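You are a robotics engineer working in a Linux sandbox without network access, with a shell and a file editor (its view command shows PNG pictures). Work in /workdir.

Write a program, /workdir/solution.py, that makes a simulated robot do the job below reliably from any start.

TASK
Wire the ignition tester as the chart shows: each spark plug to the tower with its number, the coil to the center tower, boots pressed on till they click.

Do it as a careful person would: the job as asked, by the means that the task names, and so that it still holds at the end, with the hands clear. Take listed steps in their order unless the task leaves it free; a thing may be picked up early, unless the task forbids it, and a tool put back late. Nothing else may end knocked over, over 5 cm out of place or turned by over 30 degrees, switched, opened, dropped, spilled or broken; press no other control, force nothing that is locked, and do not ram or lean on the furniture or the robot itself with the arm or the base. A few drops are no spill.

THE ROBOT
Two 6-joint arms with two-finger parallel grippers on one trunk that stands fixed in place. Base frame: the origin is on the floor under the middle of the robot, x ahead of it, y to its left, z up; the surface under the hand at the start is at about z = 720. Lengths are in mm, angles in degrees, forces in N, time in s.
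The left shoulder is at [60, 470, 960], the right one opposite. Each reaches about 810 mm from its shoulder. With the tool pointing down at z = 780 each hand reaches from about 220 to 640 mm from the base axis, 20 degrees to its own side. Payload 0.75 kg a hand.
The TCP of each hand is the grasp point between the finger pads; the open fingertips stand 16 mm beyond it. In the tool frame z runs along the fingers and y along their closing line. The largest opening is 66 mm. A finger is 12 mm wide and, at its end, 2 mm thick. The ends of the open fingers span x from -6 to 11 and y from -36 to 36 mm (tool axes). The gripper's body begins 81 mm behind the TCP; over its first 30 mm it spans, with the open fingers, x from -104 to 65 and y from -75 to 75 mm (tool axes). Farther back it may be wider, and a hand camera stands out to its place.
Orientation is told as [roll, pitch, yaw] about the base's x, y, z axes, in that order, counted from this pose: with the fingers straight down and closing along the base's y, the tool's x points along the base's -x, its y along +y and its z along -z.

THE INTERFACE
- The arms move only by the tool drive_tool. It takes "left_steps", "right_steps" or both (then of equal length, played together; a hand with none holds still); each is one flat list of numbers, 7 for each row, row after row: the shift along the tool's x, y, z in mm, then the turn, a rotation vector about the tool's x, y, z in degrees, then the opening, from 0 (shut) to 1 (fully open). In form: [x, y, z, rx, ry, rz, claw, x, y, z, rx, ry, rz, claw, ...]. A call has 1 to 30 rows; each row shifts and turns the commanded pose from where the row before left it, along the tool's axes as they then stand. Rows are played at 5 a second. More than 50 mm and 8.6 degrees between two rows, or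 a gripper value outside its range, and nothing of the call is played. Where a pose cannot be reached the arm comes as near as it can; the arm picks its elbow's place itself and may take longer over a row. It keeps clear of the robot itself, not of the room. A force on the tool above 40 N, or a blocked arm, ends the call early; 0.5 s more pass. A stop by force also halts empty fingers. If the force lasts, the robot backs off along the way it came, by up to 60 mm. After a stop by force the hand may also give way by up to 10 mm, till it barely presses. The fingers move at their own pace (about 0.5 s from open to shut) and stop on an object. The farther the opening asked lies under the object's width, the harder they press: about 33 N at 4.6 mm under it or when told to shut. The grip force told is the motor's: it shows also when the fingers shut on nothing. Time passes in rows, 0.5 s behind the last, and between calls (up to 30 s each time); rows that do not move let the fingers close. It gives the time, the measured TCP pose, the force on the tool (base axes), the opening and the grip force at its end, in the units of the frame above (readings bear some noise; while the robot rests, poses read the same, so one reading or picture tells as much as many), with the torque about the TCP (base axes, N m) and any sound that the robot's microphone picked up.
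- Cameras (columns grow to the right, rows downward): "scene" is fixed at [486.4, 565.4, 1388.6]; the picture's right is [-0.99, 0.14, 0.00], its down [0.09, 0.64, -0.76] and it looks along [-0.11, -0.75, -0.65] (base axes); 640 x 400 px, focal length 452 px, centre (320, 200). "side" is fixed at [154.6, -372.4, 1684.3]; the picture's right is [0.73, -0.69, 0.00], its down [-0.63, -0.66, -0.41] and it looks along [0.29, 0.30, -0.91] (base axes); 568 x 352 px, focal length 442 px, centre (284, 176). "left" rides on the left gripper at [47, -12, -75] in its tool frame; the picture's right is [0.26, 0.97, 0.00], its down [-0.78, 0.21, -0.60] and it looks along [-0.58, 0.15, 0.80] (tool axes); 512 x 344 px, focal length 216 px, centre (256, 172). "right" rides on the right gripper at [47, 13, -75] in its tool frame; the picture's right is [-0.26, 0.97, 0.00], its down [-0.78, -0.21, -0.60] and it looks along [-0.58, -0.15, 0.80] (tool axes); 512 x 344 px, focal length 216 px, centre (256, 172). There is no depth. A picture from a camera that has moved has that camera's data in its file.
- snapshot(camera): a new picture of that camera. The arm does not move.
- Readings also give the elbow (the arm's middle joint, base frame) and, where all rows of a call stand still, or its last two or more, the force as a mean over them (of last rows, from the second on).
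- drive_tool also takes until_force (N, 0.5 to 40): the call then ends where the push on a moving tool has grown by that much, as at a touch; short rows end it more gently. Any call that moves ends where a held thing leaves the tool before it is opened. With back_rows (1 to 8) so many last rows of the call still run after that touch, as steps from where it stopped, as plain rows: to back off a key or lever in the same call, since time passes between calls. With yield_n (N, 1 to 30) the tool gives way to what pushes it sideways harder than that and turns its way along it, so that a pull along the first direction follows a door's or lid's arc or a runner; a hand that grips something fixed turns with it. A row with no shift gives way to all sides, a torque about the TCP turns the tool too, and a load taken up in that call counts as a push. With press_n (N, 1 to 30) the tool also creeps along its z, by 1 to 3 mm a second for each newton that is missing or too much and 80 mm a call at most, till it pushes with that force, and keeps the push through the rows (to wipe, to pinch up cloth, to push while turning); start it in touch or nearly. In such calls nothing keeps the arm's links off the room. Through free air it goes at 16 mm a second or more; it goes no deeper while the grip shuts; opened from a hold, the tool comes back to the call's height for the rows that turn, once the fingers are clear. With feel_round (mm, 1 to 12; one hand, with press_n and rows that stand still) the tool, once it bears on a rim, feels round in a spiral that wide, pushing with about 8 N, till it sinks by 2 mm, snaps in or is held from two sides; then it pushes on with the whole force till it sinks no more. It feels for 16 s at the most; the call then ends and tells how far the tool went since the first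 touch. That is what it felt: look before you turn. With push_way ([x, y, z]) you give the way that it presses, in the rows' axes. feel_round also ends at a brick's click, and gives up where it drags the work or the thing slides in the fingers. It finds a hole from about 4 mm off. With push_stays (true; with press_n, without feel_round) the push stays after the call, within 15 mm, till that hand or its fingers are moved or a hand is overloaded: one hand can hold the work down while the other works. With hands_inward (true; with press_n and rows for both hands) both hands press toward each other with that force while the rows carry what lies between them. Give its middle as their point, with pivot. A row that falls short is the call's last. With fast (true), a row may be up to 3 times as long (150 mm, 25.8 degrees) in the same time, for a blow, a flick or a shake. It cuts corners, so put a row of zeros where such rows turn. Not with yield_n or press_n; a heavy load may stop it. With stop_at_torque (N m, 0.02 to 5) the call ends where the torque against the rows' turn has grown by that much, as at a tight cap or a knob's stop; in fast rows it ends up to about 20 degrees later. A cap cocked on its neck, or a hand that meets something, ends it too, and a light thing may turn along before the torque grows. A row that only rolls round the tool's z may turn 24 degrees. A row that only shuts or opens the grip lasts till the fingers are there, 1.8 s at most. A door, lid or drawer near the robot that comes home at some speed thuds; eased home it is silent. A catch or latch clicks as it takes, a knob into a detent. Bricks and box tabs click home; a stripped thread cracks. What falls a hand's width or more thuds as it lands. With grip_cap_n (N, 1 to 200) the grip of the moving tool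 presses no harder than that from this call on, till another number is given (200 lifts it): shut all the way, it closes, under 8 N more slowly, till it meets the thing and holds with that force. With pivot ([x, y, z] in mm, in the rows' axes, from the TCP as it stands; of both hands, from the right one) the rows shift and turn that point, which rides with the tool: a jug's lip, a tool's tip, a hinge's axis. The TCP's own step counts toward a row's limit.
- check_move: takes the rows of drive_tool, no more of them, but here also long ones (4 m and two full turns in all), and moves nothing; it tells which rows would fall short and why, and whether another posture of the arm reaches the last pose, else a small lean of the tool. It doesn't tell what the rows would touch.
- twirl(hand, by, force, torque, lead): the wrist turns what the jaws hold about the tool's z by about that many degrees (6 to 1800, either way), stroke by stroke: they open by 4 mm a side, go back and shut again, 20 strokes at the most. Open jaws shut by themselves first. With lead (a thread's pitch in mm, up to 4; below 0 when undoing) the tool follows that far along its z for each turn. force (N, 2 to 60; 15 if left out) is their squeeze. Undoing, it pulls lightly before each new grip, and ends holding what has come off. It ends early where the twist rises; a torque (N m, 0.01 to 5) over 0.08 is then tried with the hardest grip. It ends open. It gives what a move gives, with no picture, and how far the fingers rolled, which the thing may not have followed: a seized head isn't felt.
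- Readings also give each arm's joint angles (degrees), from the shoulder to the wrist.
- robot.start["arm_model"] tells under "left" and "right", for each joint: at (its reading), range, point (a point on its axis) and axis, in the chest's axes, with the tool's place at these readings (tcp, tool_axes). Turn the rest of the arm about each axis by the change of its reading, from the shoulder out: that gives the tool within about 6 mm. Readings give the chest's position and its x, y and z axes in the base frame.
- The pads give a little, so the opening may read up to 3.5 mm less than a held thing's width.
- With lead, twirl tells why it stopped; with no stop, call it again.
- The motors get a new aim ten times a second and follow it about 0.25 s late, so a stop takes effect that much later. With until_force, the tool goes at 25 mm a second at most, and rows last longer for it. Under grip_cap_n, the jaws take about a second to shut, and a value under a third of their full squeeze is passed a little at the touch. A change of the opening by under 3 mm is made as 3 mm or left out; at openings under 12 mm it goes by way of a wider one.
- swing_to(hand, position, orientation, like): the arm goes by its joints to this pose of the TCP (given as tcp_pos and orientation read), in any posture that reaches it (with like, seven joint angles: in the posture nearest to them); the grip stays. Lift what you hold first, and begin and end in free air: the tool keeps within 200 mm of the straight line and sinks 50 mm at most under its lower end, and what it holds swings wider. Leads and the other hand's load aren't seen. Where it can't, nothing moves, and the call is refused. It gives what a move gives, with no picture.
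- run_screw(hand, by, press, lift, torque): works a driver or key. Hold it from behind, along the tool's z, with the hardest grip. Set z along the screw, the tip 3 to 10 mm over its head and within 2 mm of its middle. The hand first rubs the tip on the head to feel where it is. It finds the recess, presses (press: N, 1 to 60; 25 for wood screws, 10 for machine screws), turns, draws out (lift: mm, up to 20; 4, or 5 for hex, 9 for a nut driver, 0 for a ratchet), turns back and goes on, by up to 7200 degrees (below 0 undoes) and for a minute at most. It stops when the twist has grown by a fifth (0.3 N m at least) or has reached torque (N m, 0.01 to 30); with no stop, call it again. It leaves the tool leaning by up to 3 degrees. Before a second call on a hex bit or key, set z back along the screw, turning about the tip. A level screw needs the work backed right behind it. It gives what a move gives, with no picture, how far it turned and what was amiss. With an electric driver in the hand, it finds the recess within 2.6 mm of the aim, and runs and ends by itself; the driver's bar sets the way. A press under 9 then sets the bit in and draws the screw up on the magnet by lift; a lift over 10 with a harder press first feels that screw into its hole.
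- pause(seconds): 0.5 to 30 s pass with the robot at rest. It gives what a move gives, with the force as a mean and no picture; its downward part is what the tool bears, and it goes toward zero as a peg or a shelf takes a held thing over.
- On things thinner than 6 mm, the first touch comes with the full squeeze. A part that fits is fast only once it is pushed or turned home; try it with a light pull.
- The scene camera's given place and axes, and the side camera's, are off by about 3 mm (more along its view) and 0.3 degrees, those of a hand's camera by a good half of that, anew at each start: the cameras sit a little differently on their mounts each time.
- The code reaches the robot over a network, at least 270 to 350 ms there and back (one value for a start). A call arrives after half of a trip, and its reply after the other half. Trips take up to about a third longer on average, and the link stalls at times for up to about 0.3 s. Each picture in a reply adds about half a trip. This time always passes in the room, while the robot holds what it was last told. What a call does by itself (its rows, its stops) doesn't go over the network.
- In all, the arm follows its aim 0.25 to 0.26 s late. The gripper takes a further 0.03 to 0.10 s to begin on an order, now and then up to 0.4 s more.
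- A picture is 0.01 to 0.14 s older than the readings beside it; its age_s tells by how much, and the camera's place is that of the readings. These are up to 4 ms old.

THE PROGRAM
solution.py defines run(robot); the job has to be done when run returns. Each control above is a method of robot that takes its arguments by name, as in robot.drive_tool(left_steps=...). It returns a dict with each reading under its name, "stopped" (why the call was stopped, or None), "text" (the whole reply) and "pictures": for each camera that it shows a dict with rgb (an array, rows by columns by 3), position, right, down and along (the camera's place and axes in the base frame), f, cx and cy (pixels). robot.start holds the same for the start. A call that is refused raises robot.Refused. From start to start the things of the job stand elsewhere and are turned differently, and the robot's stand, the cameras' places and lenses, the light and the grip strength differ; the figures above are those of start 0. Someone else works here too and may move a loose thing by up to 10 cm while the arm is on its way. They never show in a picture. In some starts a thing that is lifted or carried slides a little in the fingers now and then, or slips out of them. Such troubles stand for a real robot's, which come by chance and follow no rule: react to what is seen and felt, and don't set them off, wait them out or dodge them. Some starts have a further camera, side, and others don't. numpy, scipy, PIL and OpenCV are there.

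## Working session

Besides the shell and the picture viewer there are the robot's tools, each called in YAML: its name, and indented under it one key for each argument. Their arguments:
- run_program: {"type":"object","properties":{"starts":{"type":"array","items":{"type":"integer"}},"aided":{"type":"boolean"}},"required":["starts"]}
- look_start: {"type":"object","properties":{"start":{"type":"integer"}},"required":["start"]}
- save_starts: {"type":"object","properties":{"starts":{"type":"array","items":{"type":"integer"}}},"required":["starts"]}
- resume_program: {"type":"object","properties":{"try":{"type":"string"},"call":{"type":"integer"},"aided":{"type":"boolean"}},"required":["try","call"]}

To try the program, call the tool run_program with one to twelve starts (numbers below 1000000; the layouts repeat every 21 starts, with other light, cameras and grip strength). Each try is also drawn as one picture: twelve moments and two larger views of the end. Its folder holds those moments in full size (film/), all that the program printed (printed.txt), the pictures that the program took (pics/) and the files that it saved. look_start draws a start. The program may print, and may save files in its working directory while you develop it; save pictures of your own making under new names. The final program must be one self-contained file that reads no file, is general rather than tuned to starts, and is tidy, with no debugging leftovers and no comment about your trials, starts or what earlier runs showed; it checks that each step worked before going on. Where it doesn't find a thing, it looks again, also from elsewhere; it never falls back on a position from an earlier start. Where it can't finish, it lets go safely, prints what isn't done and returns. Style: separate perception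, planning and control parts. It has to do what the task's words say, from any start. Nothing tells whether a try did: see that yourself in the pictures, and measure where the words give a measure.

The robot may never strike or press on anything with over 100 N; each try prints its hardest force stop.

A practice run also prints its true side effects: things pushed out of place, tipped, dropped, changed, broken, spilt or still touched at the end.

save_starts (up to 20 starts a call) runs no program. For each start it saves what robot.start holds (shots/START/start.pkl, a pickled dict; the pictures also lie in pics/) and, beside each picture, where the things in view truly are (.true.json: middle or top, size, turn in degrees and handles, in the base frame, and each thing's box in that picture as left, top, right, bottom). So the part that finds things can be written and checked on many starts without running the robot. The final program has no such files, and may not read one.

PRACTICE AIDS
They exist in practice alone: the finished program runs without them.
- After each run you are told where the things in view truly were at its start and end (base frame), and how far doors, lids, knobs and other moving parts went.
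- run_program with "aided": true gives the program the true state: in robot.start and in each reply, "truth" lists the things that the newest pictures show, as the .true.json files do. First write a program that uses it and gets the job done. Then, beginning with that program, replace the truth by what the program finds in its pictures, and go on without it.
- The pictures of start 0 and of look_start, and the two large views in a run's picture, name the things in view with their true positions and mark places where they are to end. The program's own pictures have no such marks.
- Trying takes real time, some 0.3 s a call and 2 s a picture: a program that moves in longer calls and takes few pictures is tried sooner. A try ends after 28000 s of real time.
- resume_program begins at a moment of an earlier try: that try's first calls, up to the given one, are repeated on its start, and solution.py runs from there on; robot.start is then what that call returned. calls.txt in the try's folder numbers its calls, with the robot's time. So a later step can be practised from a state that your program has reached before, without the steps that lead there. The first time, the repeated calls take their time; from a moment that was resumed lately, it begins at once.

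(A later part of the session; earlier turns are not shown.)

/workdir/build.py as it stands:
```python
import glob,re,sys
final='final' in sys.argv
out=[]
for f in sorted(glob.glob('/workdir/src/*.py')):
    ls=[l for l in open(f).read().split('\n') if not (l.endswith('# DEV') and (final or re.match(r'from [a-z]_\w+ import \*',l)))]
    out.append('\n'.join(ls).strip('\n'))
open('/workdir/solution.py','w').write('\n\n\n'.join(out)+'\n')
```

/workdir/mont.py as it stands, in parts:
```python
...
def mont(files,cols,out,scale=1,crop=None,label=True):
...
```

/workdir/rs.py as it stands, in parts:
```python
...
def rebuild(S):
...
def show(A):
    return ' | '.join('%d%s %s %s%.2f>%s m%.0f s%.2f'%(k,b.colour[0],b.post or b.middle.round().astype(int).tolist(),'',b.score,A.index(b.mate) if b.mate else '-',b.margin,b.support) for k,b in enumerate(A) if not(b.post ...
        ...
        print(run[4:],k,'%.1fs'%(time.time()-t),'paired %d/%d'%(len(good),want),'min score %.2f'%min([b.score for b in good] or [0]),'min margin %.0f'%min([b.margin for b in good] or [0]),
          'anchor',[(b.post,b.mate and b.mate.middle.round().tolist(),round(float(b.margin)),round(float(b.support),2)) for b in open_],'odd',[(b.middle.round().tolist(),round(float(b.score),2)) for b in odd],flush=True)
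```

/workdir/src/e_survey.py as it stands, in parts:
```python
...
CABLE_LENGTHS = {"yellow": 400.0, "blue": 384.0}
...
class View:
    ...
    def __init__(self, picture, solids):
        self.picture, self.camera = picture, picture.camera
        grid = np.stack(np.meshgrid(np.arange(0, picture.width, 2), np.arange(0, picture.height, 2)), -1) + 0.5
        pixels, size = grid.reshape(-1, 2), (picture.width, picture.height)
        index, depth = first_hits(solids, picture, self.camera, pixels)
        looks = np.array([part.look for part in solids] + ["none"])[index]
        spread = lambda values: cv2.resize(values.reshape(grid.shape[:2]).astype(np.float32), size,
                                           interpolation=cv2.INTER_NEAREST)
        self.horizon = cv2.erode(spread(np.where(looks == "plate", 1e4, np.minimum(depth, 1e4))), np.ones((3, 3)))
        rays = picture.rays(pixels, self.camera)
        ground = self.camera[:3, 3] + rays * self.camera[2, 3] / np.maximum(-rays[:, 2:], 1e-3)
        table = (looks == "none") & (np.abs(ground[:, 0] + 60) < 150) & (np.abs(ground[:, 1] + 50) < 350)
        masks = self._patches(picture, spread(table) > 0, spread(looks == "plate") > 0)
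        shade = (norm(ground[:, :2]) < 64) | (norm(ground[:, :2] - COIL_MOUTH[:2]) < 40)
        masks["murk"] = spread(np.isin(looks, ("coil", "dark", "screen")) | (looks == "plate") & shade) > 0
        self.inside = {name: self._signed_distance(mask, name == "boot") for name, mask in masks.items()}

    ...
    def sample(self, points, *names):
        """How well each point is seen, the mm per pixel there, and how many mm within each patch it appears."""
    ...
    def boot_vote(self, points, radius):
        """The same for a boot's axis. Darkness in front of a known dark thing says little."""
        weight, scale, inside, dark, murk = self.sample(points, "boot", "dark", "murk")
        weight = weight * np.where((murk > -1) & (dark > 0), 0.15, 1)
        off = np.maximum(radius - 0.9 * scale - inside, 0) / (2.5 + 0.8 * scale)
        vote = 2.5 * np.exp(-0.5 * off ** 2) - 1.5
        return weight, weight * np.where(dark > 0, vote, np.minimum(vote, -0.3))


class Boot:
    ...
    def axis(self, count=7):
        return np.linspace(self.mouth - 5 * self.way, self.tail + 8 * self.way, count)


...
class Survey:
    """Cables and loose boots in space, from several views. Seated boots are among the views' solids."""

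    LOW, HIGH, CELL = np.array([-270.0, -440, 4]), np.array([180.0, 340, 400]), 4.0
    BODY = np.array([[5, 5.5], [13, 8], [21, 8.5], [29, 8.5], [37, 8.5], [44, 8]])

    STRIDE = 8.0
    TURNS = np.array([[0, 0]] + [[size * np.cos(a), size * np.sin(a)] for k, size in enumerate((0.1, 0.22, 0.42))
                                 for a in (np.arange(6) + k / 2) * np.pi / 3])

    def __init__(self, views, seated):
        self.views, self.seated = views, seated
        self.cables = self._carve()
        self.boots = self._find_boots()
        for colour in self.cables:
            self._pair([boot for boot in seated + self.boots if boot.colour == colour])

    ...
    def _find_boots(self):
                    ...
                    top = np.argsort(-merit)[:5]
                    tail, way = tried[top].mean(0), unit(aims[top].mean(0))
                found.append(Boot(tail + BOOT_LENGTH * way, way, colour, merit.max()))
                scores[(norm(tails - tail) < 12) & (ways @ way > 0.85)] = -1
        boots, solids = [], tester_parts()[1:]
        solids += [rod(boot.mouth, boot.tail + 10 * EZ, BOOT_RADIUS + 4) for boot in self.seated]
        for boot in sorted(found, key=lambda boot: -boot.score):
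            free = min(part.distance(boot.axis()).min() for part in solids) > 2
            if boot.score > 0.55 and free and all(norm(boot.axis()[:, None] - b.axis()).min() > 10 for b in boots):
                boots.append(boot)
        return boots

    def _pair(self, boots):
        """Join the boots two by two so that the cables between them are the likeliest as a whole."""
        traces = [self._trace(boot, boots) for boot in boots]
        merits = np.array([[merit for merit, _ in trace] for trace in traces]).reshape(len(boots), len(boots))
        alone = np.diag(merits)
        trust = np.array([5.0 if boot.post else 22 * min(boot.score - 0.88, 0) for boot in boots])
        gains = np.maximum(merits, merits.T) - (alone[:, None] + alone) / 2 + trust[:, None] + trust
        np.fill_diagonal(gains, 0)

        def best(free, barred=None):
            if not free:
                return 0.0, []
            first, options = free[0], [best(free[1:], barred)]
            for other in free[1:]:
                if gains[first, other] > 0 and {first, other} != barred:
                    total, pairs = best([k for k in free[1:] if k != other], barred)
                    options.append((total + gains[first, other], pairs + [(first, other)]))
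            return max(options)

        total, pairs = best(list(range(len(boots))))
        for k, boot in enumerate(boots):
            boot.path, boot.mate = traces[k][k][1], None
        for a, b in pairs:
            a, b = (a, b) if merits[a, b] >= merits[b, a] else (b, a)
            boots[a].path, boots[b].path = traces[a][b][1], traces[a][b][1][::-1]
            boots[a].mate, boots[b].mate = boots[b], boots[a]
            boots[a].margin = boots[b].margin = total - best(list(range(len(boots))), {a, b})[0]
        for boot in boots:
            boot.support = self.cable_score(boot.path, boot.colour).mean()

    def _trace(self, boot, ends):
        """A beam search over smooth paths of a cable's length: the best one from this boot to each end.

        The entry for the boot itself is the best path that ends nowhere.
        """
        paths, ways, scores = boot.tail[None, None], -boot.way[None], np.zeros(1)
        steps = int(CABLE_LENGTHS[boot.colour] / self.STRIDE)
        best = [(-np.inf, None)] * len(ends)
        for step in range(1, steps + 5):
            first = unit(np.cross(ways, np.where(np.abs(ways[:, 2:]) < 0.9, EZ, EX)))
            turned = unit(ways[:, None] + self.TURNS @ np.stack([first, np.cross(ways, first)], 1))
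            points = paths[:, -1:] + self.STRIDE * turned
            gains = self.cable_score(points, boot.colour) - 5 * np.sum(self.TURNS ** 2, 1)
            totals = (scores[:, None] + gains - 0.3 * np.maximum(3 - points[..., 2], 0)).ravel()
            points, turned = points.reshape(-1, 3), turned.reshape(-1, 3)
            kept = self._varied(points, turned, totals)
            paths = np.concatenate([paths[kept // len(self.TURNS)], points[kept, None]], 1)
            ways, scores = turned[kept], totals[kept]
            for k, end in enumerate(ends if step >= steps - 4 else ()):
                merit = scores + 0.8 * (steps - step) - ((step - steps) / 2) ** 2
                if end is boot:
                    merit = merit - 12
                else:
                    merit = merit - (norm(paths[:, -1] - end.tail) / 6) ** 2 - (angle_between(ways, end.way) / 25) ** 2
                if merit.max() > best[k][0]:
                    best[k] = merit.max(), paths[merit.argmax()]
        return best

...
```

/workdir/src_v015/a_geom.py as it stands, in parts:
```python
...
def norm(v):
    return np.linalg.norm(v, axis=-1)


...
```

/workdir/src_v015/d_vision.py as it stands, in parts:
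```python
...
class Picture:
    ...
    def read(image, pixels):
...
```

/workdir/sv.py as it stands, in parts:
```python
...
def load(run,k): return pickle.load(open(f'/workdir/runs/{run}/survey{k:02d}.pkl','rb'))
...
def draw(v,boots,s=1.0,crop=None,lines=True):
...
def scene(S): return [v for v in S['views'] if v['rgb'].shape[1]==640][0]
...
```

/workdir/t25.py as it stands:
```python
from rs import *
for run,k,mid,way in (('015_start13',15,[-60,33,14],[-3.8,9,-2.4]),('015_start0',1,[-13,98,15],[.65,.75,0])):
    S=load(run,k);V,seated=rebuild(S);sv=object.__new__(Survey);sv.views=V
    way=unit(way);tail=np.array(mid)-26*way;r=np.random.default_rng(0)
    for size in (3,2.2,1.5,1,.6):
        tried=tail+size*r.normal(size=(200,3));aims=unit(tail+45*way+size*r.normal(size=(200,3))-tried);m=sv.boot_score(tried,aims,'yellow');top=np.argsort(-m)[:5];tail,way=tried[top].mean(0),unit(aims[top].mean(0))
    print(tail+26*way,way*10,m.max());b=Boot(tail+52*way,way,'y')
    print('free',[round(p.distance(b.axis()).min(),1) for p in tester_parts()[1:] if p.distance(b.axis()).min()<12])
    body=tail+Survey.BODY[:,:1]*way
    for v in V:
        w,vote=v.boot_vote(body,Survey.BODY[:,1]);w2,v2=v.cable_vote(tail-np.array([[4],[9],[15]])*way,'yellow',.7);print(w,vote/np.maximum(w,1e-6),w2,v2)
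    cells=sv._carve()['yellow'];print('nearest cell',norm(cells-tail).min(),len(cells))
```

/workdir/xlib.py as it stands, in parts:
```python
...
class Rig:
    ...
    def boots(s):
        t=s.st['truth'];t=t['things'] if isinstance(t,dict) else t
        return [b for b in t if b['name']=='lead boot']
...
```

View /workdir/v/m.png

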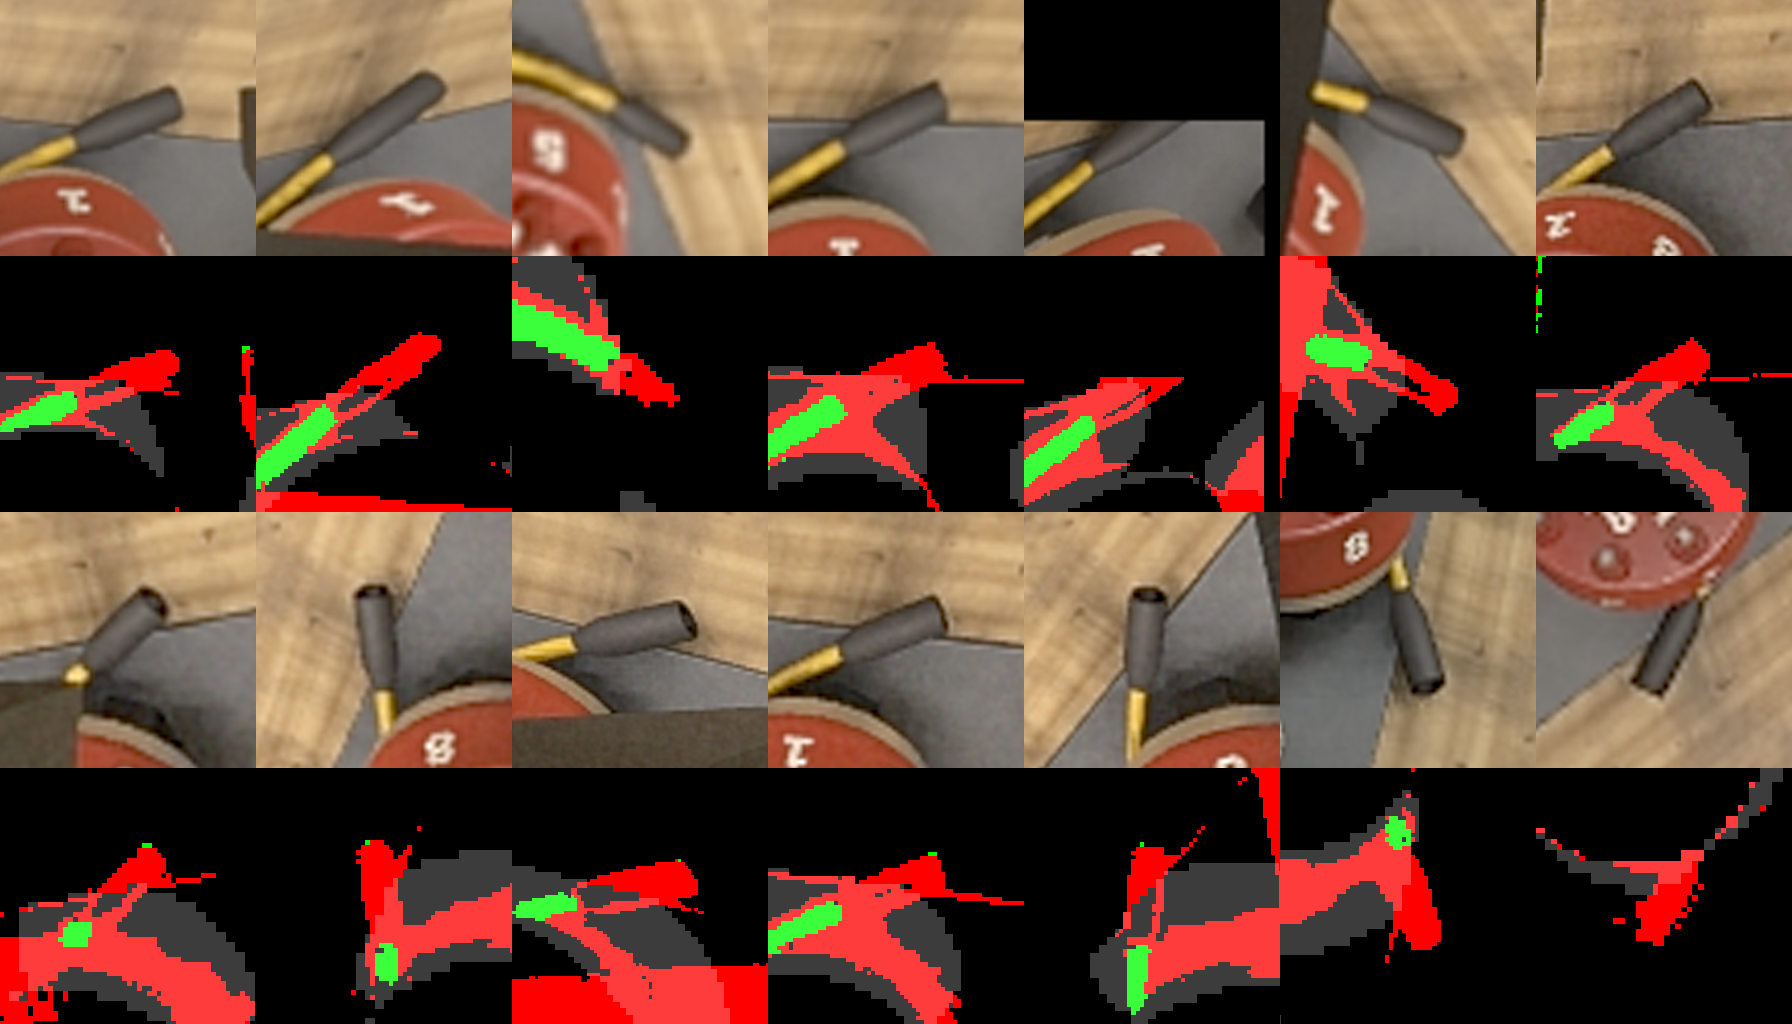

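```bash
cd /workdir && export OMP_NUM_THREADS=1 OPENBLAS_NUM_THREADS=1 && python - <<'E'
s=open('src/e_survey.py').read()
s=s.replace('''        self.inside = {name''','''        masks["grey"] = (spread(looks == "plate") > 0) & ~masks["boot"]
        self.inside = {name''')
s=s.replace('''        """The same for a boot's axis. Darkness in front of a known dark thing says little."""
        weight, scale, inside, dark, murk = self.sample(points, "boot", "dark", "murk")
        weight = weight * np.where((murk > -1) & (dark > 0), 0.15, 1)
        off = np.maximum(radius - 0.9 * scale - inside, 0) / (2.5 + 0.8 * scale)
        vote = 2.5 * np.exp(-0.5 * off ** 2) - 1.5
        return weight, weight * np.where(dark > 0, vote, np.minimum(vote, -0.3))
''','''        """The same for a boot's axis. Darkness before a dark thing says little, and a boot may be as grey as the plate."""
        weight, scale, inside, dark, murk, grey = self.sample(points, "boot", "dark", "murk", "grey")
        weight = weight * np.where((murk > -1) & (dark > 0), 0.15, np.where(grey > 0, 0.4, 1))
        off = np.maximum(radius - 0.9 * scale - inside, 0) / (2.5 + 0.8 * scale)
        vote = 2.5 * np.exp(-0.5 * off ** 2) - 1.5
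        vote = np.where(dark > 0, vote, np.minimum(vote, -0.3))
        return weight, weight * np.where((grey > -4) & (dark > -5), np.maximum(vote, 0), vote)
''')
s=s.replace("boot.score > 0.55 and free","boot.score > 0.5 and free")
open('src/e_survey.py','w').write(s)
E
python build.py && python t25.py | grep -v '^\[[01]\.' ; (python rs.py 015_start13 015_start0 > v/rs1.txt &  python rs.py 015_start1 015_start2:1,2,3,4,5,6,7,8,9,10 015_start8 > v/rs2.txt; wait); cut -c1-230 v/rs1.txt v/rs2.txt
```

```text
[-62.1  30.6  15.4] [-4.1  8.9 -2.1] 0.7817900756460953
free []
nearest cell 1.6389978390895696 5226
[-17.3  98.5  15.2] [ 5.6  8.2 -1.2] 0.7391532590672747
free [np.float64(7.9)]
nearest cell 2.8998337708513304 8115
start13 1 3.1s paired 9/9 min score 0.89 min margin 11 anchor [] odd []
start13 2 2.7s paired 7/9 min score 0.90 min margin 11 anchor [] odd [([-199.0, 219.0, 6.0], 0.96)]
start13 3 3.0s paired 9/9 min score 0.90 min margin 8 anchor [] odd []
start13 4 2.9s paired 8/8 min score 0.78 min margin 2 anchor [('plug 3', [-105.0, -16.0, 25.0], 15, 0.97)] odd []
start13 5 2.9s paired 8/8 min score 0.77 min margin 10 anchor [('plug 3', [-104.0, -15.0, 25.0], 14, 0.98)] odd []
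start13 6 2.7s paired 6/8 min score 0.79 min margin 8 anchor [('plug 3', [-104.0, -16.0, 25.0], 15, 0.97)] odd [([-98.0, 203.0, 14.0], 0.79)]
start13 7 2.9s paired 8/8 min score 0.65 min margin 1 anchor [('plug 3', [-104.0, -15.0, 25.0], 14, 0.98)] odd []
start13 8 2.7s paired 6/8 min score 0.90 min margin 1 anchor [('plug 3', [-94.0, 82.0, 24.0], 17, 0.97)] odd [([-99.0, 196.0, 9.0], 0.75)]
start13 9 2.8s paired 5/7 min score 0.82 min margin 2 anchor [] odd [([-199.0, 220.0, 8.0], 0.95)]
start13 10 2.9s paired 7/7 min score 0.88 min margin 5 anchor [] odd []
start13 11 2.7s paired 6/6 min score 0.87 min margin 6 anchor [('plug 2', [-182.0, 97.0, 22.0], 17, 0.97)] odd []
start13 12 2.7s paired 5/5 min score 0.62 min margin 3 anchor [] odd []
start13 13 3.0s paired 3/5 min score 0.96 min margin 12 anchor [] odd [([-18.0, -93.0, 21.0], 0.61), ([-8.0, -65.0, 46.0], 0.55), ([23.0, -65.0, 14.0], 0.55)]
start13 14 3.1s paired 4/4 min score 0.79 min margin 12 anchor [('plug 4', [-63.0, 32.0, 15.0], 15, 0.86)] odd [([10.0, -112.0, 82.0], 0.66), ([23.0, -79.0, 44.0], 0.51)]
start13 15 6.2s paired 4/4 min score 0.78 min margin 11 anchor [('plug 4', [-62.0, 31.0, 15.0], 15, 0.96)] odd [([8.0, -65.0, 39.0], 0.75), ([-22.0, -93.0, 44.0], 0.66), ([-6.0, -89.0, 31.0], 0.64), ([38.0, -68.0, 26.0], 0.58), ([
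start13 16 6.5s paired 4/4 min score 0.69 min margin 6 anchor [('plug 4', [24.0, -65.0, 27.0], 6, 0.92)] odd [([-63.0, 31.0, 14.0], 0.8), ([-3.0, -92.0, 35.0], 0.63), ([-19.0, -89.0, 49.0], 0.55), ([1.0, -63.0, 56.0], 0.55), ([-13
start13 17 3.3s paired 4/4 min score 0.62 min margin 2 anchor [('plug 4', [-175.0, -69.0, 24.0], 13, 0.97)] odd [([-10.0, -65.0, 37.0], 0.64), ([-15.0, -82.0, 43.0], 0.6)]
start13 18 2.6s paired 1/3 min score 0.98 min margin 16 anchor [] odd [([33.0, -246.0, 40.0], 0.5)]
start13 19 3.7s paired 1/3 min score 0.97 min margin 18 anchor [] odd [([-58.0, -227.0, 167.0], 0.83)]
start13 20 3.5s paired 1/3 min score 0.96 min margin 17 anchor [] odd [([-59.0, -227.0, 167.0], 0.83)]
start13 21 3.6s paired 1/3 min score 0.97 min margin 16 anchor [] odd [([-59.0, -227.0, 167.0], 0.84)]
start13 22 3.8s paired 1/3 min score 0.97 min margin 16 anchor [] odd [([-58.0, -228.0, 166.0], 0.83)]
start13 23 3.7s paired 1/3 min score 0.97 min margin 16 anchor [] odd [([-59.0, -228.0, 167.0], 0.83)]
start13 24 3.7s paired 1/3 min score 0.98 min margin 17 anchor [] odd [([-60.0, -228.0, 168.0], 0.82)]
start13 25 3.5s paired 1/3 min score 0.97 min margin 17 anchor [] odd [([-58.0, -228.0, 167.0], 0.83)]
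start13 26 3.0s paired 1/3 min score 0.97 min margin 16 anchor [] odd [([-60.0, -228.0, 168.0], 0.75), ([28.0, -246.0, 42.0], 0.51)]
start0 1 3.1s paired 9/9 min score 0.73 min margin 7 anchor [] odd []
start0 2 3.2s paired 8/8 min score 0.91 min margin 11 anchor [('plug 3', [-66.0, 71.0, 29.0], 17, 0.96)] odd []
start0 3 3.1s paired 7/7 min score 0.92 min margin 11 anchor [] odd []
start0 4 2.9s paired 6/6 min score 0.92 min margin 11 anchor [('plug 2', [-70.0, 99.0, 25.0], 17, 0.96)] odd []
start0 5 3.0s paired 5/5 min score 0.91 min margin 8 anchor [] odd [([-62.0, -247.0, 27.0], 0.55)]
start0 6 2.9s paired 5/5 min score 0.93 min margin 10 anchor [] odd [([-61.0, -242.0, 26.0], 0.52)]
start0 7 3.2s paired 4/4 min score 0.94 min margin 11 anchor [('plug 4', [-73.0, -27.0, 26.0], 12, 0.98)] odd [([-59.0, -34.0, 9.0], 0.55), ([-61.0, -238.0, 26.0], 0.51)]
start0 8 4.7s paired 4/4 min score 0.92 min margin 11 anchor [('plug 4', [-72.0, -25.0, 26.0], 15, 0.96)] odd [([-61.0, -31.0, 9.0], 0.54)]
start0 9 2.9s paired 3/3 min score 0.96 min margin 9 anchor [] odd [([-61.0, -248.0, 25.0], 0.52)]
start0 10 2.7s paired 2/2 min score 0.95 min margin 16 anchor [('plug 1', [-61.0, 170.0, 25.0], 17, 0.96)] odd [([18.0, -171.0, 78.0], 0.54)]
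start0 11 2.8s paired 1/1 min score 0.97 min margin 16 anchor [] odd [([17.0, -166.0, 76.0], 0.56)]
start0 12 3.3s paired 1/1 min score 0.96 min margin 16 anchor [] odd [([32.0, 191.0, 43.0], 0.65), ([25.0, 171.0, 44.0], 0.6), ([25.0, 195.0, 35.0], 0.55)]
start0 13 1.9s paired 0/1 min score 0.00 min margin 0 anchor [] odd []
start0 14 3.8s paired 1/1 min score 0.97 min margin 16 anchor [] odd []
start1 1 3.3s paired 7/9 min score 0.88 min margin 11 anchor [] odd [([-74.0, 144.0, 9.0], 0.94), ([52.0, -78.0, 21.0], 0.82), ([36.0, -80.0, 44.0], 0.77), ([21.0, -71.0, 53.0], 0.7)]
start1 2 3.2s paired 6/8 min score 0.80 min margin 12 anchor [('plug 3', [-94.0, 69.0, 25.0], 15, 0.96)] odd [([-75.0, 143.0, 9.0], 0.93), ([51.0, -77.0, 17.0], 0.79), ([40.0, -76.0, 31.0], 0.72), ([20.0, -72.0, 51.0], 0.7)]
start1 3 3.4s paired 7/7 min score 0.78 min margin 11 anchor [] odd [([50.0, -75.0, 17.0], 0.86), ([47.0, -81.0, 31.0], 0.74), ([19.0, -68.0, 51.0], 0.71)]
start1 4 3.0s paired 4/6 min score 0.76 min margin 12 anchor [('plug 2', [-80.0, 110.0, 24.0], 17, 0.98)] odd [([47.0, -72.0, 14.0], 0.84), ([51.0, -79.0, 23.0], 0.78), ([32.0, -80.0, 51.0], 0.76)]
start1 5 3.4s paired 5/5 min score 0.80 min margin 10 anchor [] odd [([44.0, -73.0, 18.0], 0.85), ([27.0, -77.0, 52.0], 0.69), ([14.0, -69.0, 56.0], 0.67)]
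start1 6 3.3s paired 4/4 min score 0.77 min margin 12 anchor [('plug 4', [-59.0, -102.0, 26.0], 14, 0.97)] odd [([45.0, -73.0, 19.0], 0.88), ([33.0, -77.0, 45.0], 0.74), ([12.0, -68.0, 58.0], 0.66)]
start1 7 3.1s paired 3/3 min score 0.82 min margin 11 anchor [] odd [([43.0, -70.0, 17.0], 0.83), ([33.0, -72.0, 35.0], 0.77)]
start1 8 3.1s paired 2/2 min score 0.66 min margin 6 anchor [('plug 1', [88.0, -160.0, 22.0], 6, 0.94)] odd [([32.0, -190.0, 54.0], 0.62), ([27.0, -156.0, 34.0], 0.59)]
start1 9 3.6s paired 4/2 min score 0.53 min margin 0 anchor [('plug 1', [39.0, -132.0, 28.0], 0, 0.96)] odd [([39.0, -161.0, 27.0], 0.64), ([22.0, -183.0, 31.0], 0.63), ([39.0, -150.0, 45.0], 0.6)]
start1 10 2.3s paired 2/2 min score 0.82 min margin 15 anchor [('plug 1', [-209.0, -317.0, 21.0], 17, 0.96)] odd []
start1 11 2.2s paired 1/1 min score 0.84 min margin 16 anchor [] odd []
start1 12 3.2s paired 1/1 min score 0.87 min margin 17 anchor [] odd [([17.0, 181.0, 46.0], 0.72), ([47.0, 163.0, 13.0], 0.72), ([-8.0, 187.0, 56.0], 0.53)]
start1 13 3.8s paired 1/1 min score 0.88 min margin 16 anchor [] odd [([31.0, 174.0, 25.0], 0.7), ([11.0, 179.0, 66.0], 0.59), ([26.0, 190.0, 13.0], 0.57), ([6.0, 180.0, 45.0], 0.57), ([-15.0, 183.0, 74.0], 0.52)]
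start1 14 3.6s paired 3/1 min score 0.52 min margin 2 anchor [] odd [([46.0, 157.0, 14.0], 0.66), ([23.0, 173.0, 46.0], 0.65), ([-18.0, 176.0, 64.0], 0.63)]
start2 1 2.7s paired 9/9 min score 0.86 min margin 11 anchor [] odd []
start2 2 2.7s paired 8/8 min score 0.86 min margin 11 anchor [('plug 3', [-92.0, 54.0, 25.0], 17, 0.97)] odd []
start2 3 2.7s paired 8/8 min score 0.68 min margin 7 anchor [('plug 3', [-133.0, 57.0, 25.0], 17, 0.97)] odd []
start2 4 2.6s paired 7/8 min score 0.87 min margin 11 anchor [('plug 3', None, 0, 0.92)] odd []
start2 5 2.5s paired 7/8 min score 0.86 min margin 11 anchor [('plug 3', None, 0, 0.9)] odd []
start2 6 2.7s paired 7/8 min score 0.87 min margin 11 anchor [('plug 3', None, 0, 0.91)] odd []
start2 7 2.3s paired 7/8 min score 0.78 min margin 9 anchor [('plug 3', None, 0, 0.89)] odd []
start2 8 2.7s paired 7/8 min score 0.85 min margin 4 anchor [('plug 3', None, 0, 0.92)] odd [([-129.0, -343.0, 19.0], 0.71)]
start2 9 2.5s paired 7/8 min score 0.86 min margin 11 anchor [('plug 3', None, 0, 0.92)] odd []
start2 10 2.5s paired 7/8 min score 0.87 min margin 11 anchor [('plug 3', None, 0, 0.91)] odd []
start8 1 2.7s paired 9/9 min score 0.89 min margin 11 anchor [] odd []
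start8 2 2.6s paired 8/8 min score 0.85 min margin 11 anchor [('plug 3', [-104.0, 59.0, 24.0], 16, 0.97)] odd []
start8 3 2.6s paired 7/7 min score 0.89 min margin 11 anchor [] odd []
start8 4 2.6s paired 6/6 min score 0.87 min margin 11 anchor [('plug 2', [-108.0, 95.0, 25.0], 17, 0.96)] odd []
start8 5 2.7s paired 5/5 min score 0.90 min margin 11 anchor [] odd []
start8 6 2.6s paired 4/4 min score 0.89 min margin 11 anchor [('plug 4', [-91.0, 12.0, 24.0], 17, 0.97)] odd []
start8 7 2.5s paired 3/3 min score 0.92 min margin 12 anchor [] odd []
start8 8 2.3s paired 2/2 min score 0.87 min margin 17 anchor [('plug 1', [-118.0, 96.0, 26.0], 17, 0.96)] odd []
start8 9 2.4s paired 1/1 min score 0.95 min margin 18 anchor [] odd []
start8 10 3.5s paired 1/1 min score 0.91 min margin 16 anchor [] odd [([30.0, 182.0, 18.0], 0.81), ([18.0, 185.0, 35.0], 0.74), ([17.0, 178.0, 61.0], 0.58), ([-13.0, 186.0, 63.0], 0.54)]
start8 11 2.8s paired 1/1 min score 0.93 min margin 28 anchor [] odd [([21.0, 184.0, 33.0], 0.76)]
```

```bash
cd /workdir && export OMP_NUM_THREADS=1 OPENBLAS_NUM_THREADS=1 && cat > rv.py <<'E'
# rv.py run k views : redo a survey and draw it
from rs import *
run,k=sys.argv[1],int(sys.argv[2])
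S=load(run,k);V,seated=rebuild(S);sv=Survey(V,seated);A=seated+sv.boots;print(show(A));ims=[]
for j in sys.argv[3].split(','):
    ims.append(draw(scene(S),A,1.9,(90,90,490,360)) if j=='s' else draw(S['views'][int(j)],A,1.5))
mont(ims,2,'v/m.png')
E
python rv.py 015_start13 16 s,7,8,10
```

```text
0b coil 1.00>6 m17 s0.88 | 5y plug 4 1.00>10 m6 s0.92 | 6b [-117, 264, 9] 0.98>0 m17 s0.88 | 7y [-158, -268, 14] 0.93>8 m12 s0.88 | 8y [137, 27, 23] 0.88>7 m12 s0.88 | 9y [-63, 31, 14] 0.80>- m0 s0.96 | 10y [24, -65, 27] 0.69>5 m6 s0.92 | 11y [-3, -92, 35] 0.63>- m0 s0.74 | 12y [-19, -89, 49] 0.55>- m0 s0.68 | 13y [1, -63, 56] 0.55>- m0 s0.16 | 14y [-13, -65, 60] 0.55>- m0 s-0.33 | 15y [8, -69, 44] 0.51>- m0 s0.41
```

View /workdir/v/m.png

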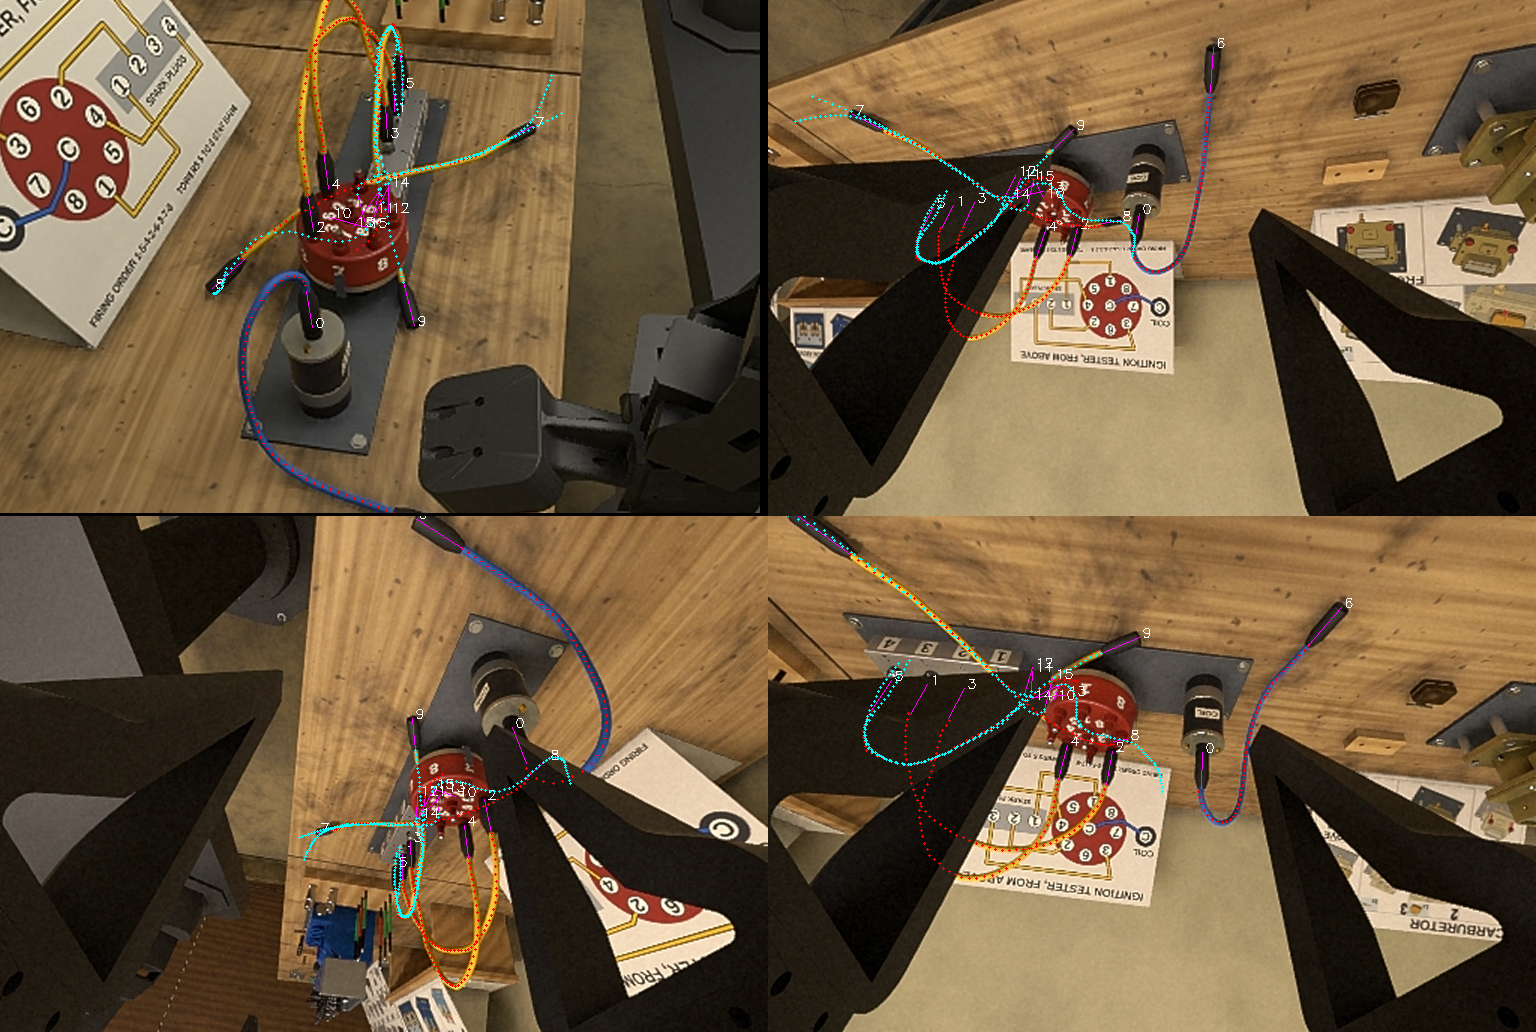

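```bash
cd /workdir && export OMP_NUM_THREADS=1 OPENBLAS_NUM_THREADS=1 && python - <<'E'
s=open('src/e_survey.py').read()
s=s.replace('''        weight = weight * np.where((murk > -1) & (dark > 0), 0.15, np.where(grey > 0, 0.4, 1))
        off = np.maximum(radius - 0.9 * scale - inside, 0) / (2.5 + 0.8 * scale)
        vote = 2.5 * np.exp(-0.5 * off ** 2) - 1.5
        vote = np.where(dark > 0, vote, np.minimum(vote, -0.3))
        return weight, weight * np.where((grey > -4) & (dark > -5), np.maximum(vote, 0), vote)
''','''        murky = (murk > -1) & (dark > 0)
        weight = weight * np.where(murky, 0.15, np.where(grey > 0, 0.4, 1))
        off = np.maximum(radius - 0.9 * scale - inside, 0) / (2.5 + 0.8 * scale)
        vote = np.minimum(2.5 * np.exp(-0.5 * off ** 2) - 1.5, np.where(murky, 0.5, np.where(dark > 0, 1, -0.3)))
        return weight, weight * np.where((grey > -4) & (dark > -5), np.maximum(vote, 0), vote)
''')
old=s[s.index("        alone = np.diag(merits)"):s.index("        for boot in boots:\n            boot.support")]
new='''        alone = np.maximum(np.diag(merits), 0.85 * CABLE_LENGTHS[colour] / self.STRIDE - self.LOOSE_END)
        trust = np.array([5.0 if boot.post else 22 * min(boot.score - 0.88, 0) for boot in boots])
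        gains = np.maximum(merits, merits.T) - (alone[:, None] + alone) / 2 + trust[:, None] + trust
        paths = {(a, b): traces[a][b][1] if merits[a, b] >= merits[b, a] else traces[b][a][1][::-1]
                 for a, b in zip(*np.nonzero(np.triu(gains > 0, 1)))}

        @functools.lru_cache(maxsize=None)
        def shared(first, second):
            """Two leads cannot run through the same stretch of cable."""
            return 0.6 * max(0, np.sum(norm(paths[first][:, None] - paths[second]).min(1) < 5) - 3)

        def best(free, chosen=()):
            options = [(0.0, chosen)]
            for k, pair in enumerate(free):
                gain = gains[pair] - sum(shared(pair, other) for other in chosen)
                if gain > 0 and pair[0] <= free[0][0] + 1e9:
                    total, pairs = best([other for other in free[k + 1:] if not set(other) & set(pair)], (*chosen, pair))
                    options.append((total + gain, pairs))
            return max(options)

        total, pairs = best(list(paths))
        for k, boot in enumerate(boots):
            boot.path, boot.mate = traces[k][k][1], None
        for a, b in pairs:
            boots[a].path, boots[b].path = paths[a, b], paths[a, b][::-1]
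            boots[a].mate, boots[b].mate = boots[b], boots[a]
            boots[a].margin = boots[b].margin = total - best([pair for pair in paths if pair != (a, b)])[0]
'''.replace(" and pair[0] <= free[0][0] + 1e9","")
s=s.replace(old,new)
s=s.replace("self._pair([boot for boot in seated + self.boots if boot.colour == colour])","self._pair([boot for boot in seated + self.boots if boot.colour == colour], colour)")
s=s.replace("def _pair(self, boots):","def _pair(self, boots, colour):")
s=s.replace("merit = merit - 12","merit = merit - self.LOOSE_END")
s=s.replace("    STRIDE = 8.0\n","    STRIDE, LOOSE_END = 8.0, 12.0\n")
open('src/e_survey.py','w').write(s)
E
python build.py && python t25.py | grep -v '^\[[01]\.' ; (python rs.py 015_start13:1,2,3,4,5,6,7,8,9,10,11,12,13,14,15,16,17,18 015_start0 > v/rs1.txt &  python rs.py 015_start1 015_start2:1,2,3,4,8 015_start8 > v/rs2.txt; wait); cut -c1-200 v/rs1.txt v/rs2.txt | sed 's/\.0//g'
```

```text
[-63.1  31.3  14.7] [-3.8  9.  -2.2] 0.7452395337671371
free []
nearest cell 0.9366218571147025 5226
[-17.3  98.3  15.1] [ 5.6  8.2 -1.3] 0.7345584306385149
free [np.float64(8.1)]
nearest cell 2.695042979772819 8115
start13 1 2.8s paired 9/9 min score 0.89 min margin 11 anchor [] odd []
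start13 2 2.6s paired 7/9 min score 0.90 min margin 11 anchor [] odd [([-199, 219, 6], 0.96)]
start13 3 2.8s paired 9/9 min score 0.90 min margin 8 anchor [] odd []
start13 4 2.7s paired 8/8 min score 0.78 min margin 2 anchor [('plug 3', [-105, -16, 25], 15, 0.97)] odd []
start13 5 2.7s paired 8/8 min score 0.77 min margin 10 anchor [('plug 3', [-104, -15, 25], 14, 0.98)] odd []
start13 6 2.5s paired 6/8 min score 0.79 min margin 8 anchor [('plug 3', [-104, -16, 25], 15, 0.97)] odd [([-98, 203, 14], 0.79)]
start13 7 2.7s paired 8/8 min score 0.65 min margin 1 anchor [('plug 3', [-104, -15, 25], 14, 0.98)] odd []
start13 8 2.5s paired 6/8 min score 0.90 min margin 1 anchor [('plug 3', [-94, 82, 24], 17, 0.97)] odd [([-99, 196, 9], 0.75)]
start13 9 2.5s paired 5/7 min score 0.82 min margin 2 anchor [] odd [([-199, 220, 8], 0.95)]
start13 10 2.6s paired 7/7 min score 0.88 min margin 5 anchor [] odd []
start13 11 2.6s paired 6/6 min score 0.87 min margin 6 anchor [('plug 2', [-182, 97, 22], 17, 0.97)] odd []
start13 12 2.6s paired 5/5 min score 0.62 min margin 3 anchor [] odd []
start13 13 2.9s paired 3/5 min score 0.96 min margin 12 anchor [] odd [([-18, -93, 21], 0.61), ([-8, -65, 46], 0.55), ([24, -65, 15], 0.54)]
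start13 14 2.7s paired 4/4 min score 0.79 min margin 10 anchor [('plug 4', [-64, 32, 15], 13, 0.85)] odd [([10, -112, 82], 0.65)]
start13 15 6.9s paired 4/4 min score 0.74 min margin 11 anchor [('plug 4', [-63, 31, 15], 14, 0.95)] odd [([11, -65, 35], 0.78), ([-22, -93, 44], 0.66), ([-5, -89, 30], 0.64), 
start13 16 6.4s paired 4/4 min score 0.77 min margin 12 anchor [('plug 4', [-63, 31, 13], 14, 0.94)] odd [([24, -65, 26], 0.68), ([8, -72, 30], 0.67), ([10, -86, 43], 0.63), ([
start13 17 3s paired 4/4 min score 0.62 min margin 2 anchor [('plug 4', [-175, -69, 24], 12, 0.97)] odd [([-9, -65, 37], 0.62), ([-15, -82, 43], 0.6)]
start13 18 2.5s paired 1/3 min score 0.98 min margin 10 anchor [] odd [([33, -246, 40], 0.5)]
start0 1 2.7s paired 9/9 min score 0.72 min margin 2 anchor [] odd []
start0 2 2.8s paired 8/8 min score 0.91 min margin 6 anchor [('plug 3', [-66, 71, 29], 17, 0.96)] odd []
start0 3 2.8s paired 7/7 min score 0.92 min margin 9 anchor [] odd []
start0 4 2.7s paired 6/6 min score 0.92 min margin 10 anchor [('plug 2', [-70, 99, 25], 17, 0.96)] odd []
start0 5 2.8s paired 5/5 min score 0.91 min margin 8 anchor [] odd [([-62, -247, 27], 0.55)]
start0 6 2.8s paired 5/5 min score 0.93 min margin 10 anchor [] odd [([-61, -242, 26], 0.52)]
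start0 7 3s paired 4/4 min score 0.93 min margin 11 anchor [('plug 4', [-73, -26, 27], 17, 0.95)] odd [([-59, -34, 9], 0.54), ([-62, -238, 27], 0.51)]
start0 8 4.4s paired 4/4 min score 0.91 min margin 7 anchor [('plug 4', [-72, -25, 26], 7, 0.97)] odd [([-61, -39, 26], 0.56)]
start0 9 3.1s paired 3/3 min score 0.96 min margin 9 anchor [] odd [([-61, -248, 25], 0.52)]
start0 10 2.6s paired 2/2 min score 0.94 min margin 10 anchor [('plug 1', [-61, 170, 24], 17, 0.97)] odd [([18, -171, 78], 0.54)]
start0 11 2.6s paired 1/1 min score 0.97 min margin 10 anchor [] odd [([17, -166, 76], 0.56)]
start0 12 3.1s paired 1/1 min score 0.96 min margin 13 anchor [] odd [([32, 191, 43], 0.62), ([25, 171, 44], 0.59), ([28, 188, 27], 0.59)]
start0 13 1.8s paired 0/1 min score 00 min margin 0 anchor [] odd []
start0 14 3.7s paired 1/1 min score 0.97 min margin 15 anchor [] odd []
start1 1 3.3s paired 7/9 min score 0.88 min margin 3 anchor [] odd [([-74, 144, 9], 0.94), ([51, -78, 20], 0.82), ([37, -81, 44], 0.76), ([17, -66, 50], 0.66)]
start1 2 3.4s paired 7/8 min score 0.80 min margin 11 anchor [('plug 3', [-94, 69, 25], 15, 0.96)] odd [([-115, 245, 9], 0.85), ([51, -77, 17], 0.79), ([39, -76, 33], 0.72), ([
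start1 3 3.4s paired 6/7 min score 0.82 min margin 11 anchor [] odd [([51, -75, 18], 0.85), ([-116, 245, 9], 0.78), ([47, -81, 31], 0.74), ([19, -68, 53], 0.68)]
start1 4 3s paired 3/6 min score 0.90 min margin 12 anchor [('plug 2', [-80, 110, 24], 17, 0.98)] odd [([46, -72, 14], 0.84), ([-116, 245, 9], 0.76), ([49, -78, 26], 0.75), (
start1 5 3.3s paired 4/5 min score 0.79 min margin 10 anchor [] odd [([-116, 245, 9], 0.86), ([44, -73, 18], 0.84), ([33, -78, 42], 0.72), ([17, -67, 50], 0.63)]
start1 6 3.4s paired 3/4 min score 0.76 min margin 12 anchor [('plug 4', [-59, -102, 27], 14, 0.95)] odd [([44, -73, 19], 0.87), ([-116, 245, 9], 0.84), ([40, -75, 33], 0.72), 
start1 7 3.1s paired 2/3 min score 0.84 min margin 11 anchor [] odd [([43, -70, 17], 0.83), ([-115, 245, 9], 0.82), ([28, -74, 44], 0.68)]
start1 8 3s paired 1/2 min score 0.66 min margin 8 anchor [('plug 1', [88, -160, 22], 8, 0.94)] odd [([-115, 245, 9], 0.83), ([32, -190, 54], 0.62), ([27, -156, 34], 0.59)]
start1 9 3.5s paired 1/2 min score 0.94 min margin 7 anchor [('plug 1', [39, -132, 28], 7, 0.96)] odd [([-116, 245, 9], 0.82), ([39, -161, 27], 0.64), ([22, -183, 31], 0.63), (
start1 10 2.2s paired 1/2 min score 0.97 min margin 17 anchor [('plug 1', [-209, -317, 21], 17, 0.96)] odd [([-115, 245, 9], 0.82)]
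start1 11 2.3s paired 0/1 min score 00 min margin 0 anchor [] odd [([-115, 245, 9], 0.84)]
start1 12 3.6s paired 1/1 min score 0.87 min margin 11 anchor [] odd [([46, 165, 18], 0.72), ([17, 180, 36], 0.63), ([12, 179, 67], 0.59), ([-15, 189, 67], 0.53), ([30, 196
start1 13 3.2s paired 1/1 min score 0.87 min margin 8 anchor [] odd [([46, 163, 16], 0.73), ([20, 178, 43], 0.7), ([26, 190, 14], 0.56)]
start1 14 3.5s paired 1/1 min score 0.78 min margin 7 anchor [] odd [([30, 188, 21], 0.73), ([45, 158, 16], 0.66), ([23, 173, 46], 0.65), ([-19, 176, 65], 0.59)]
start2 1 2.8s paired 9/9 min score 0.86 min margin 8 anchor [] odd []
start2 2 2.9s paired 8/8 min score 0.86 min margin 6 anchor [('plug 3', [-92, 54, 25], 17, 0.97)] odd []
start2 3 2.6s paired 8/8 min score 0.68 min margin 7 anchor [('plug 3', [-133, 57, 25], 17, 0.97)] odd []
start2 4 2.5s paired 7/8 min score 0.87 min margin 8 anchor [('plug 3', None, 0, 0.92)] odd []
start2 8 2.6s paired 7/8 min score 0.85 min margin 4 anchor [('plug 3', None, 0, 0.92)] odd [([-129, -343, 19], 0.71)]
start8 1 2.7s paired 9/9 min score 0.89 min margin 4 anchor [] odd []
start8 2 2.7s paired 8/8 min score 0.85 min margin 5 anchor [('plug 3', [-104, 59, 24], 16, 0.97)] odd []
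start8 3 2.6s paired 7/7 min score 0.89 min margin 4 anchor [] odd []
start8 4 2.6s paired 6/6 min score 0.87 min margin 3 anchor [('plug 2', [-108, 95, 25], 17, 0.96)] odd []
start8 5 2.6s paired 5/5 min score 0.90 min margin 5 anchor [] odd []
start8 6 2.4s paired 4/4 min score 0.89 min margin 3 anchor [('plug 4', [-91, 12, 24], 17, 0.97)] odd []
start8 7 2.3s paired 3/3 min score 0.92 min margin 5 anchor [] odd []
start8 8 2.3s paired 2/2 min score 0.87 min margin 4 anchor [('plug 1', [-118, 96, 26], 17, 0.96)] odd []
start8 9 2.3s paired 1/1 min score 0.95 min margin 4 anchor [] odd []
start8 10 3.4s paired 1/1 min score 0.91 min margin 10 anchor [] odd [([30, 182, 18], 0.81), ([18, 184, 35], 0.72), ([18, 177, 59], 0.57), ([-12, 188, 63], 0.53)]
start8 11 2.8s paired 1/1 min score 0.93 min margin 5 anchor [] odd [([17, 188, 44], 0.74)]
```

```bash
cd /workdir && export OMP_NUM_THREADS=1 OPENBLAS_NUM_THREADS=1 && python - <<'E'
s=open('src/e_survey.py').read()
s=s.replace("np.maximum(np.diag(merits), 0.85 * CABLE_LENGTHS[colour] / self.STRIDE - self.LOOSE_END)","np.diag(merits)")
s=s.replace("(alone[:, None] + alone) / 2","np.maximum(alone[:, None], alone)")
s=s.replace("self._pair([boot for boot in seated + self.boots if boot.colour == colour], colour)","self._pair([boot for boot in seated + self.boots if boot.colour == colour])")
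s=s.replace("def _pair(self, boots, colour):","def _pair(self, boots):")
open('src/e_survey.py','w').write(s)
s=open('rs.py').read()
s=s.replace("'odd',[(b.middle.round().tolist(),round(float(b.score),2)) for b in odd]","'blue %.0f'%seated[0].margin,'odd',[(b.middle.round().tolist(),round(float(b.score),2)) for b in odd if b.score>.7]")
open('rs.py','w').write(s)
E
python build.py ; (python rs.py 015_start13:4,7,8,12,13,14,15,16,17 015_start0:1,5,7,8,12,14 > v/rs1.txt &  python rs.py 015_start1 015_start8:1,6,10,11 > v/rs2.txt; wait); cut -c1-170 v/rs1.txt v/rs2.txt | sed 's/\.0//g'
```

```text
start13 4 2.9s paired 8/8 min score 0.78 min margin 2 anchor [('plug 3', [-105, -16, 25], 14, 0.97)] blue 16 odd []
start13 7 2.8s paired 8/8 min score 0.65 min margin 1 anchor [('plug 3', [-104, -15, 25], 14, 0.98)] blue 16 odd []
start13 8 2.6s paired 6/8 min score 0.90 min margin 0 anchor [('plug 3', [-94, 82, 24], 17, 0.97)] blue 16 odd [([-99, 196, 9], 0.75)]
start13 12 2.8s paired 5/5 min score 0.62 min margin 3 anchor [] blue 17 odd []
start13 13 2.9s paired 3/5 min score 0.96 min margin 12 anchor [] blue 16 odd []
start13 14 2.8s paired 4/4 min score 0.79 min margin 12 anchor [('plug 4', [-64, 32, 15], 14, 0.85)] blue 16 odd []
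start13 15 6.4s paired 4/4 min score 0.74 min margin 11 anchor [('plug 4', [-63, 31, 15], 14, 0.95)] blue 16 odd [([11, -65, 35], 0.78)]
start13 16 6.3s paired 4/4 min score 0.77 min margin 11 anchor [('plug 4', [-63, 31, 13], 14, 0.94)] blue 16 odd []
start13 17 3.1s paired 4/4 min score 0.62 min margin 2 anchor [('plug 4', [-175, -69, 24], 12, 0.97)] blue 16 odd []
start0 1 3s paired 9/9 min score 0.72 min margin 2 anchor [] blue 16 odd []
start0 5 3.2s paired 5/5 min score 0.91 min margin 10 anchor [] blue 17 odd []
start0 7 3.4s paired 4/4 min score 0.93 min margin 12 anchor [('plug 4', [-73, -26, 27], 16, 0.95)] blue 16 odd []
start0 8 4.8s paired 4/4 min score 0.91 min margin 8 anchor [('plug 4', [-72, -25, 26], 8, 0.97)] blue 16 odd []
start0 12 3.7s paired 1/1 min score 0.96 min margin 16 anchor [] blue 16 odd []
start0 14 4s paired 1/1 min score 0.97 min margin 16 anchor [] blue 16 odd []
start1 1 3.3s paired 7/9 min score 0.88 min margin 10 anchor [] blue 16 odd [([-74, 144, 9], 0.94), ([51, -78, 20], 0.82), ([37, -81, 44], 0.76)]
start1 2 3.3s paired 8/8 min score 0.80 min margin 11 anchor [('plug 3', [-94, 69, 25], 15, 0.96)] blue 15 odd [([51, -77, 17], 0.79), ([39, -76, 33], 0
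start1 3 3.3s paired 7/7 min score 0.78 min margin 10 anchor [] blue 14 odd [([51, -75, 18], 0.85), ([47, -81, 31], 0.74)]
start1 4 2.9s paired 4/6 min score 0.76 min margin 12 anchor [('plug 2', [-80, 110, 24], 16, 0.98)] blue 14 odd [([46, -72, 14], 0.84), ([49, -78, 26], 
start1 5 3.6s paired 5/5 min score 0.79 min margin 10 anchor [] blue 15 odd [([44, -73, 18], 0.84), ([33, -78, 42], 0.72)]
start1 6 3.4s paired 4/4 min score 0.76 min margin 12 anchor [('plug 4', [-59, -102, 27], 14, 0.95)] blue 15 odd [([44, -73, 19], 0.87), ([40, -75, 33],
start1 7 3.2s paired 3/3 min score 0.82 min margin 11 anchor [] blue 14 odd [([43, -70, 17], 0.83)]
start1 8 3.1s paired 2/2 min score 0.66 min margin 8 anchor [('plug 1', [88, -160, 22], 8, 0.94)] blue 14 odd []
start1 9 3.6s paired 2/2 min score 0.82 min margin 7 anchor [('plug 1', [39, -132, 28], 7, 0.96)] blue 16 odd []
start1 10 2.3s paired 2/2 min score 0.82 min margin 14 anchor [('plug 1', [-209, -317, 21], 17, 0.96)] blue 14 odd []
start1 11 2.2s paired 1/1 min score 0.84 min margin 14 anchor [] blue 14 odd []
start1 12 3.7s paired 1/1 min score 0.87 min margin 16 anchor [] blue 16 odd [([46, 165, 18], 0.72)]
start1 13 3.4s paired 1/1 min score 0.87 min margin 15 anchor [] blue 15 odd [([46, 163, 16], 0.73)]
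start1 14 3.3s paired 1/1 min score 0.78 min margin 14 anchor [] blue 14 odd [([30, 188, 21], 0.73)]
start8 1 2.9s paired 9/9 min score 0.89 min margin 11 anchor [] blue 16 odd []
start8 6 2.5s paired 4/4 min score 0.89 min margin 11 anchor [('plug 4', [-91, 12, 24], 17, 0.97)] blue 16 odd []
start8 10 3.5s paired 1/1 min score 0.91 min margin 16 anchor [] blue 16 odd [([30, 182, 18], 0.81), ([18, 184, 35], 0.72)]
start8 11 2.8s paired 1/1 min score 0.93 min margin 12 anchor [] blue 12 odd [([17, 188, 44], 0.74)]
```

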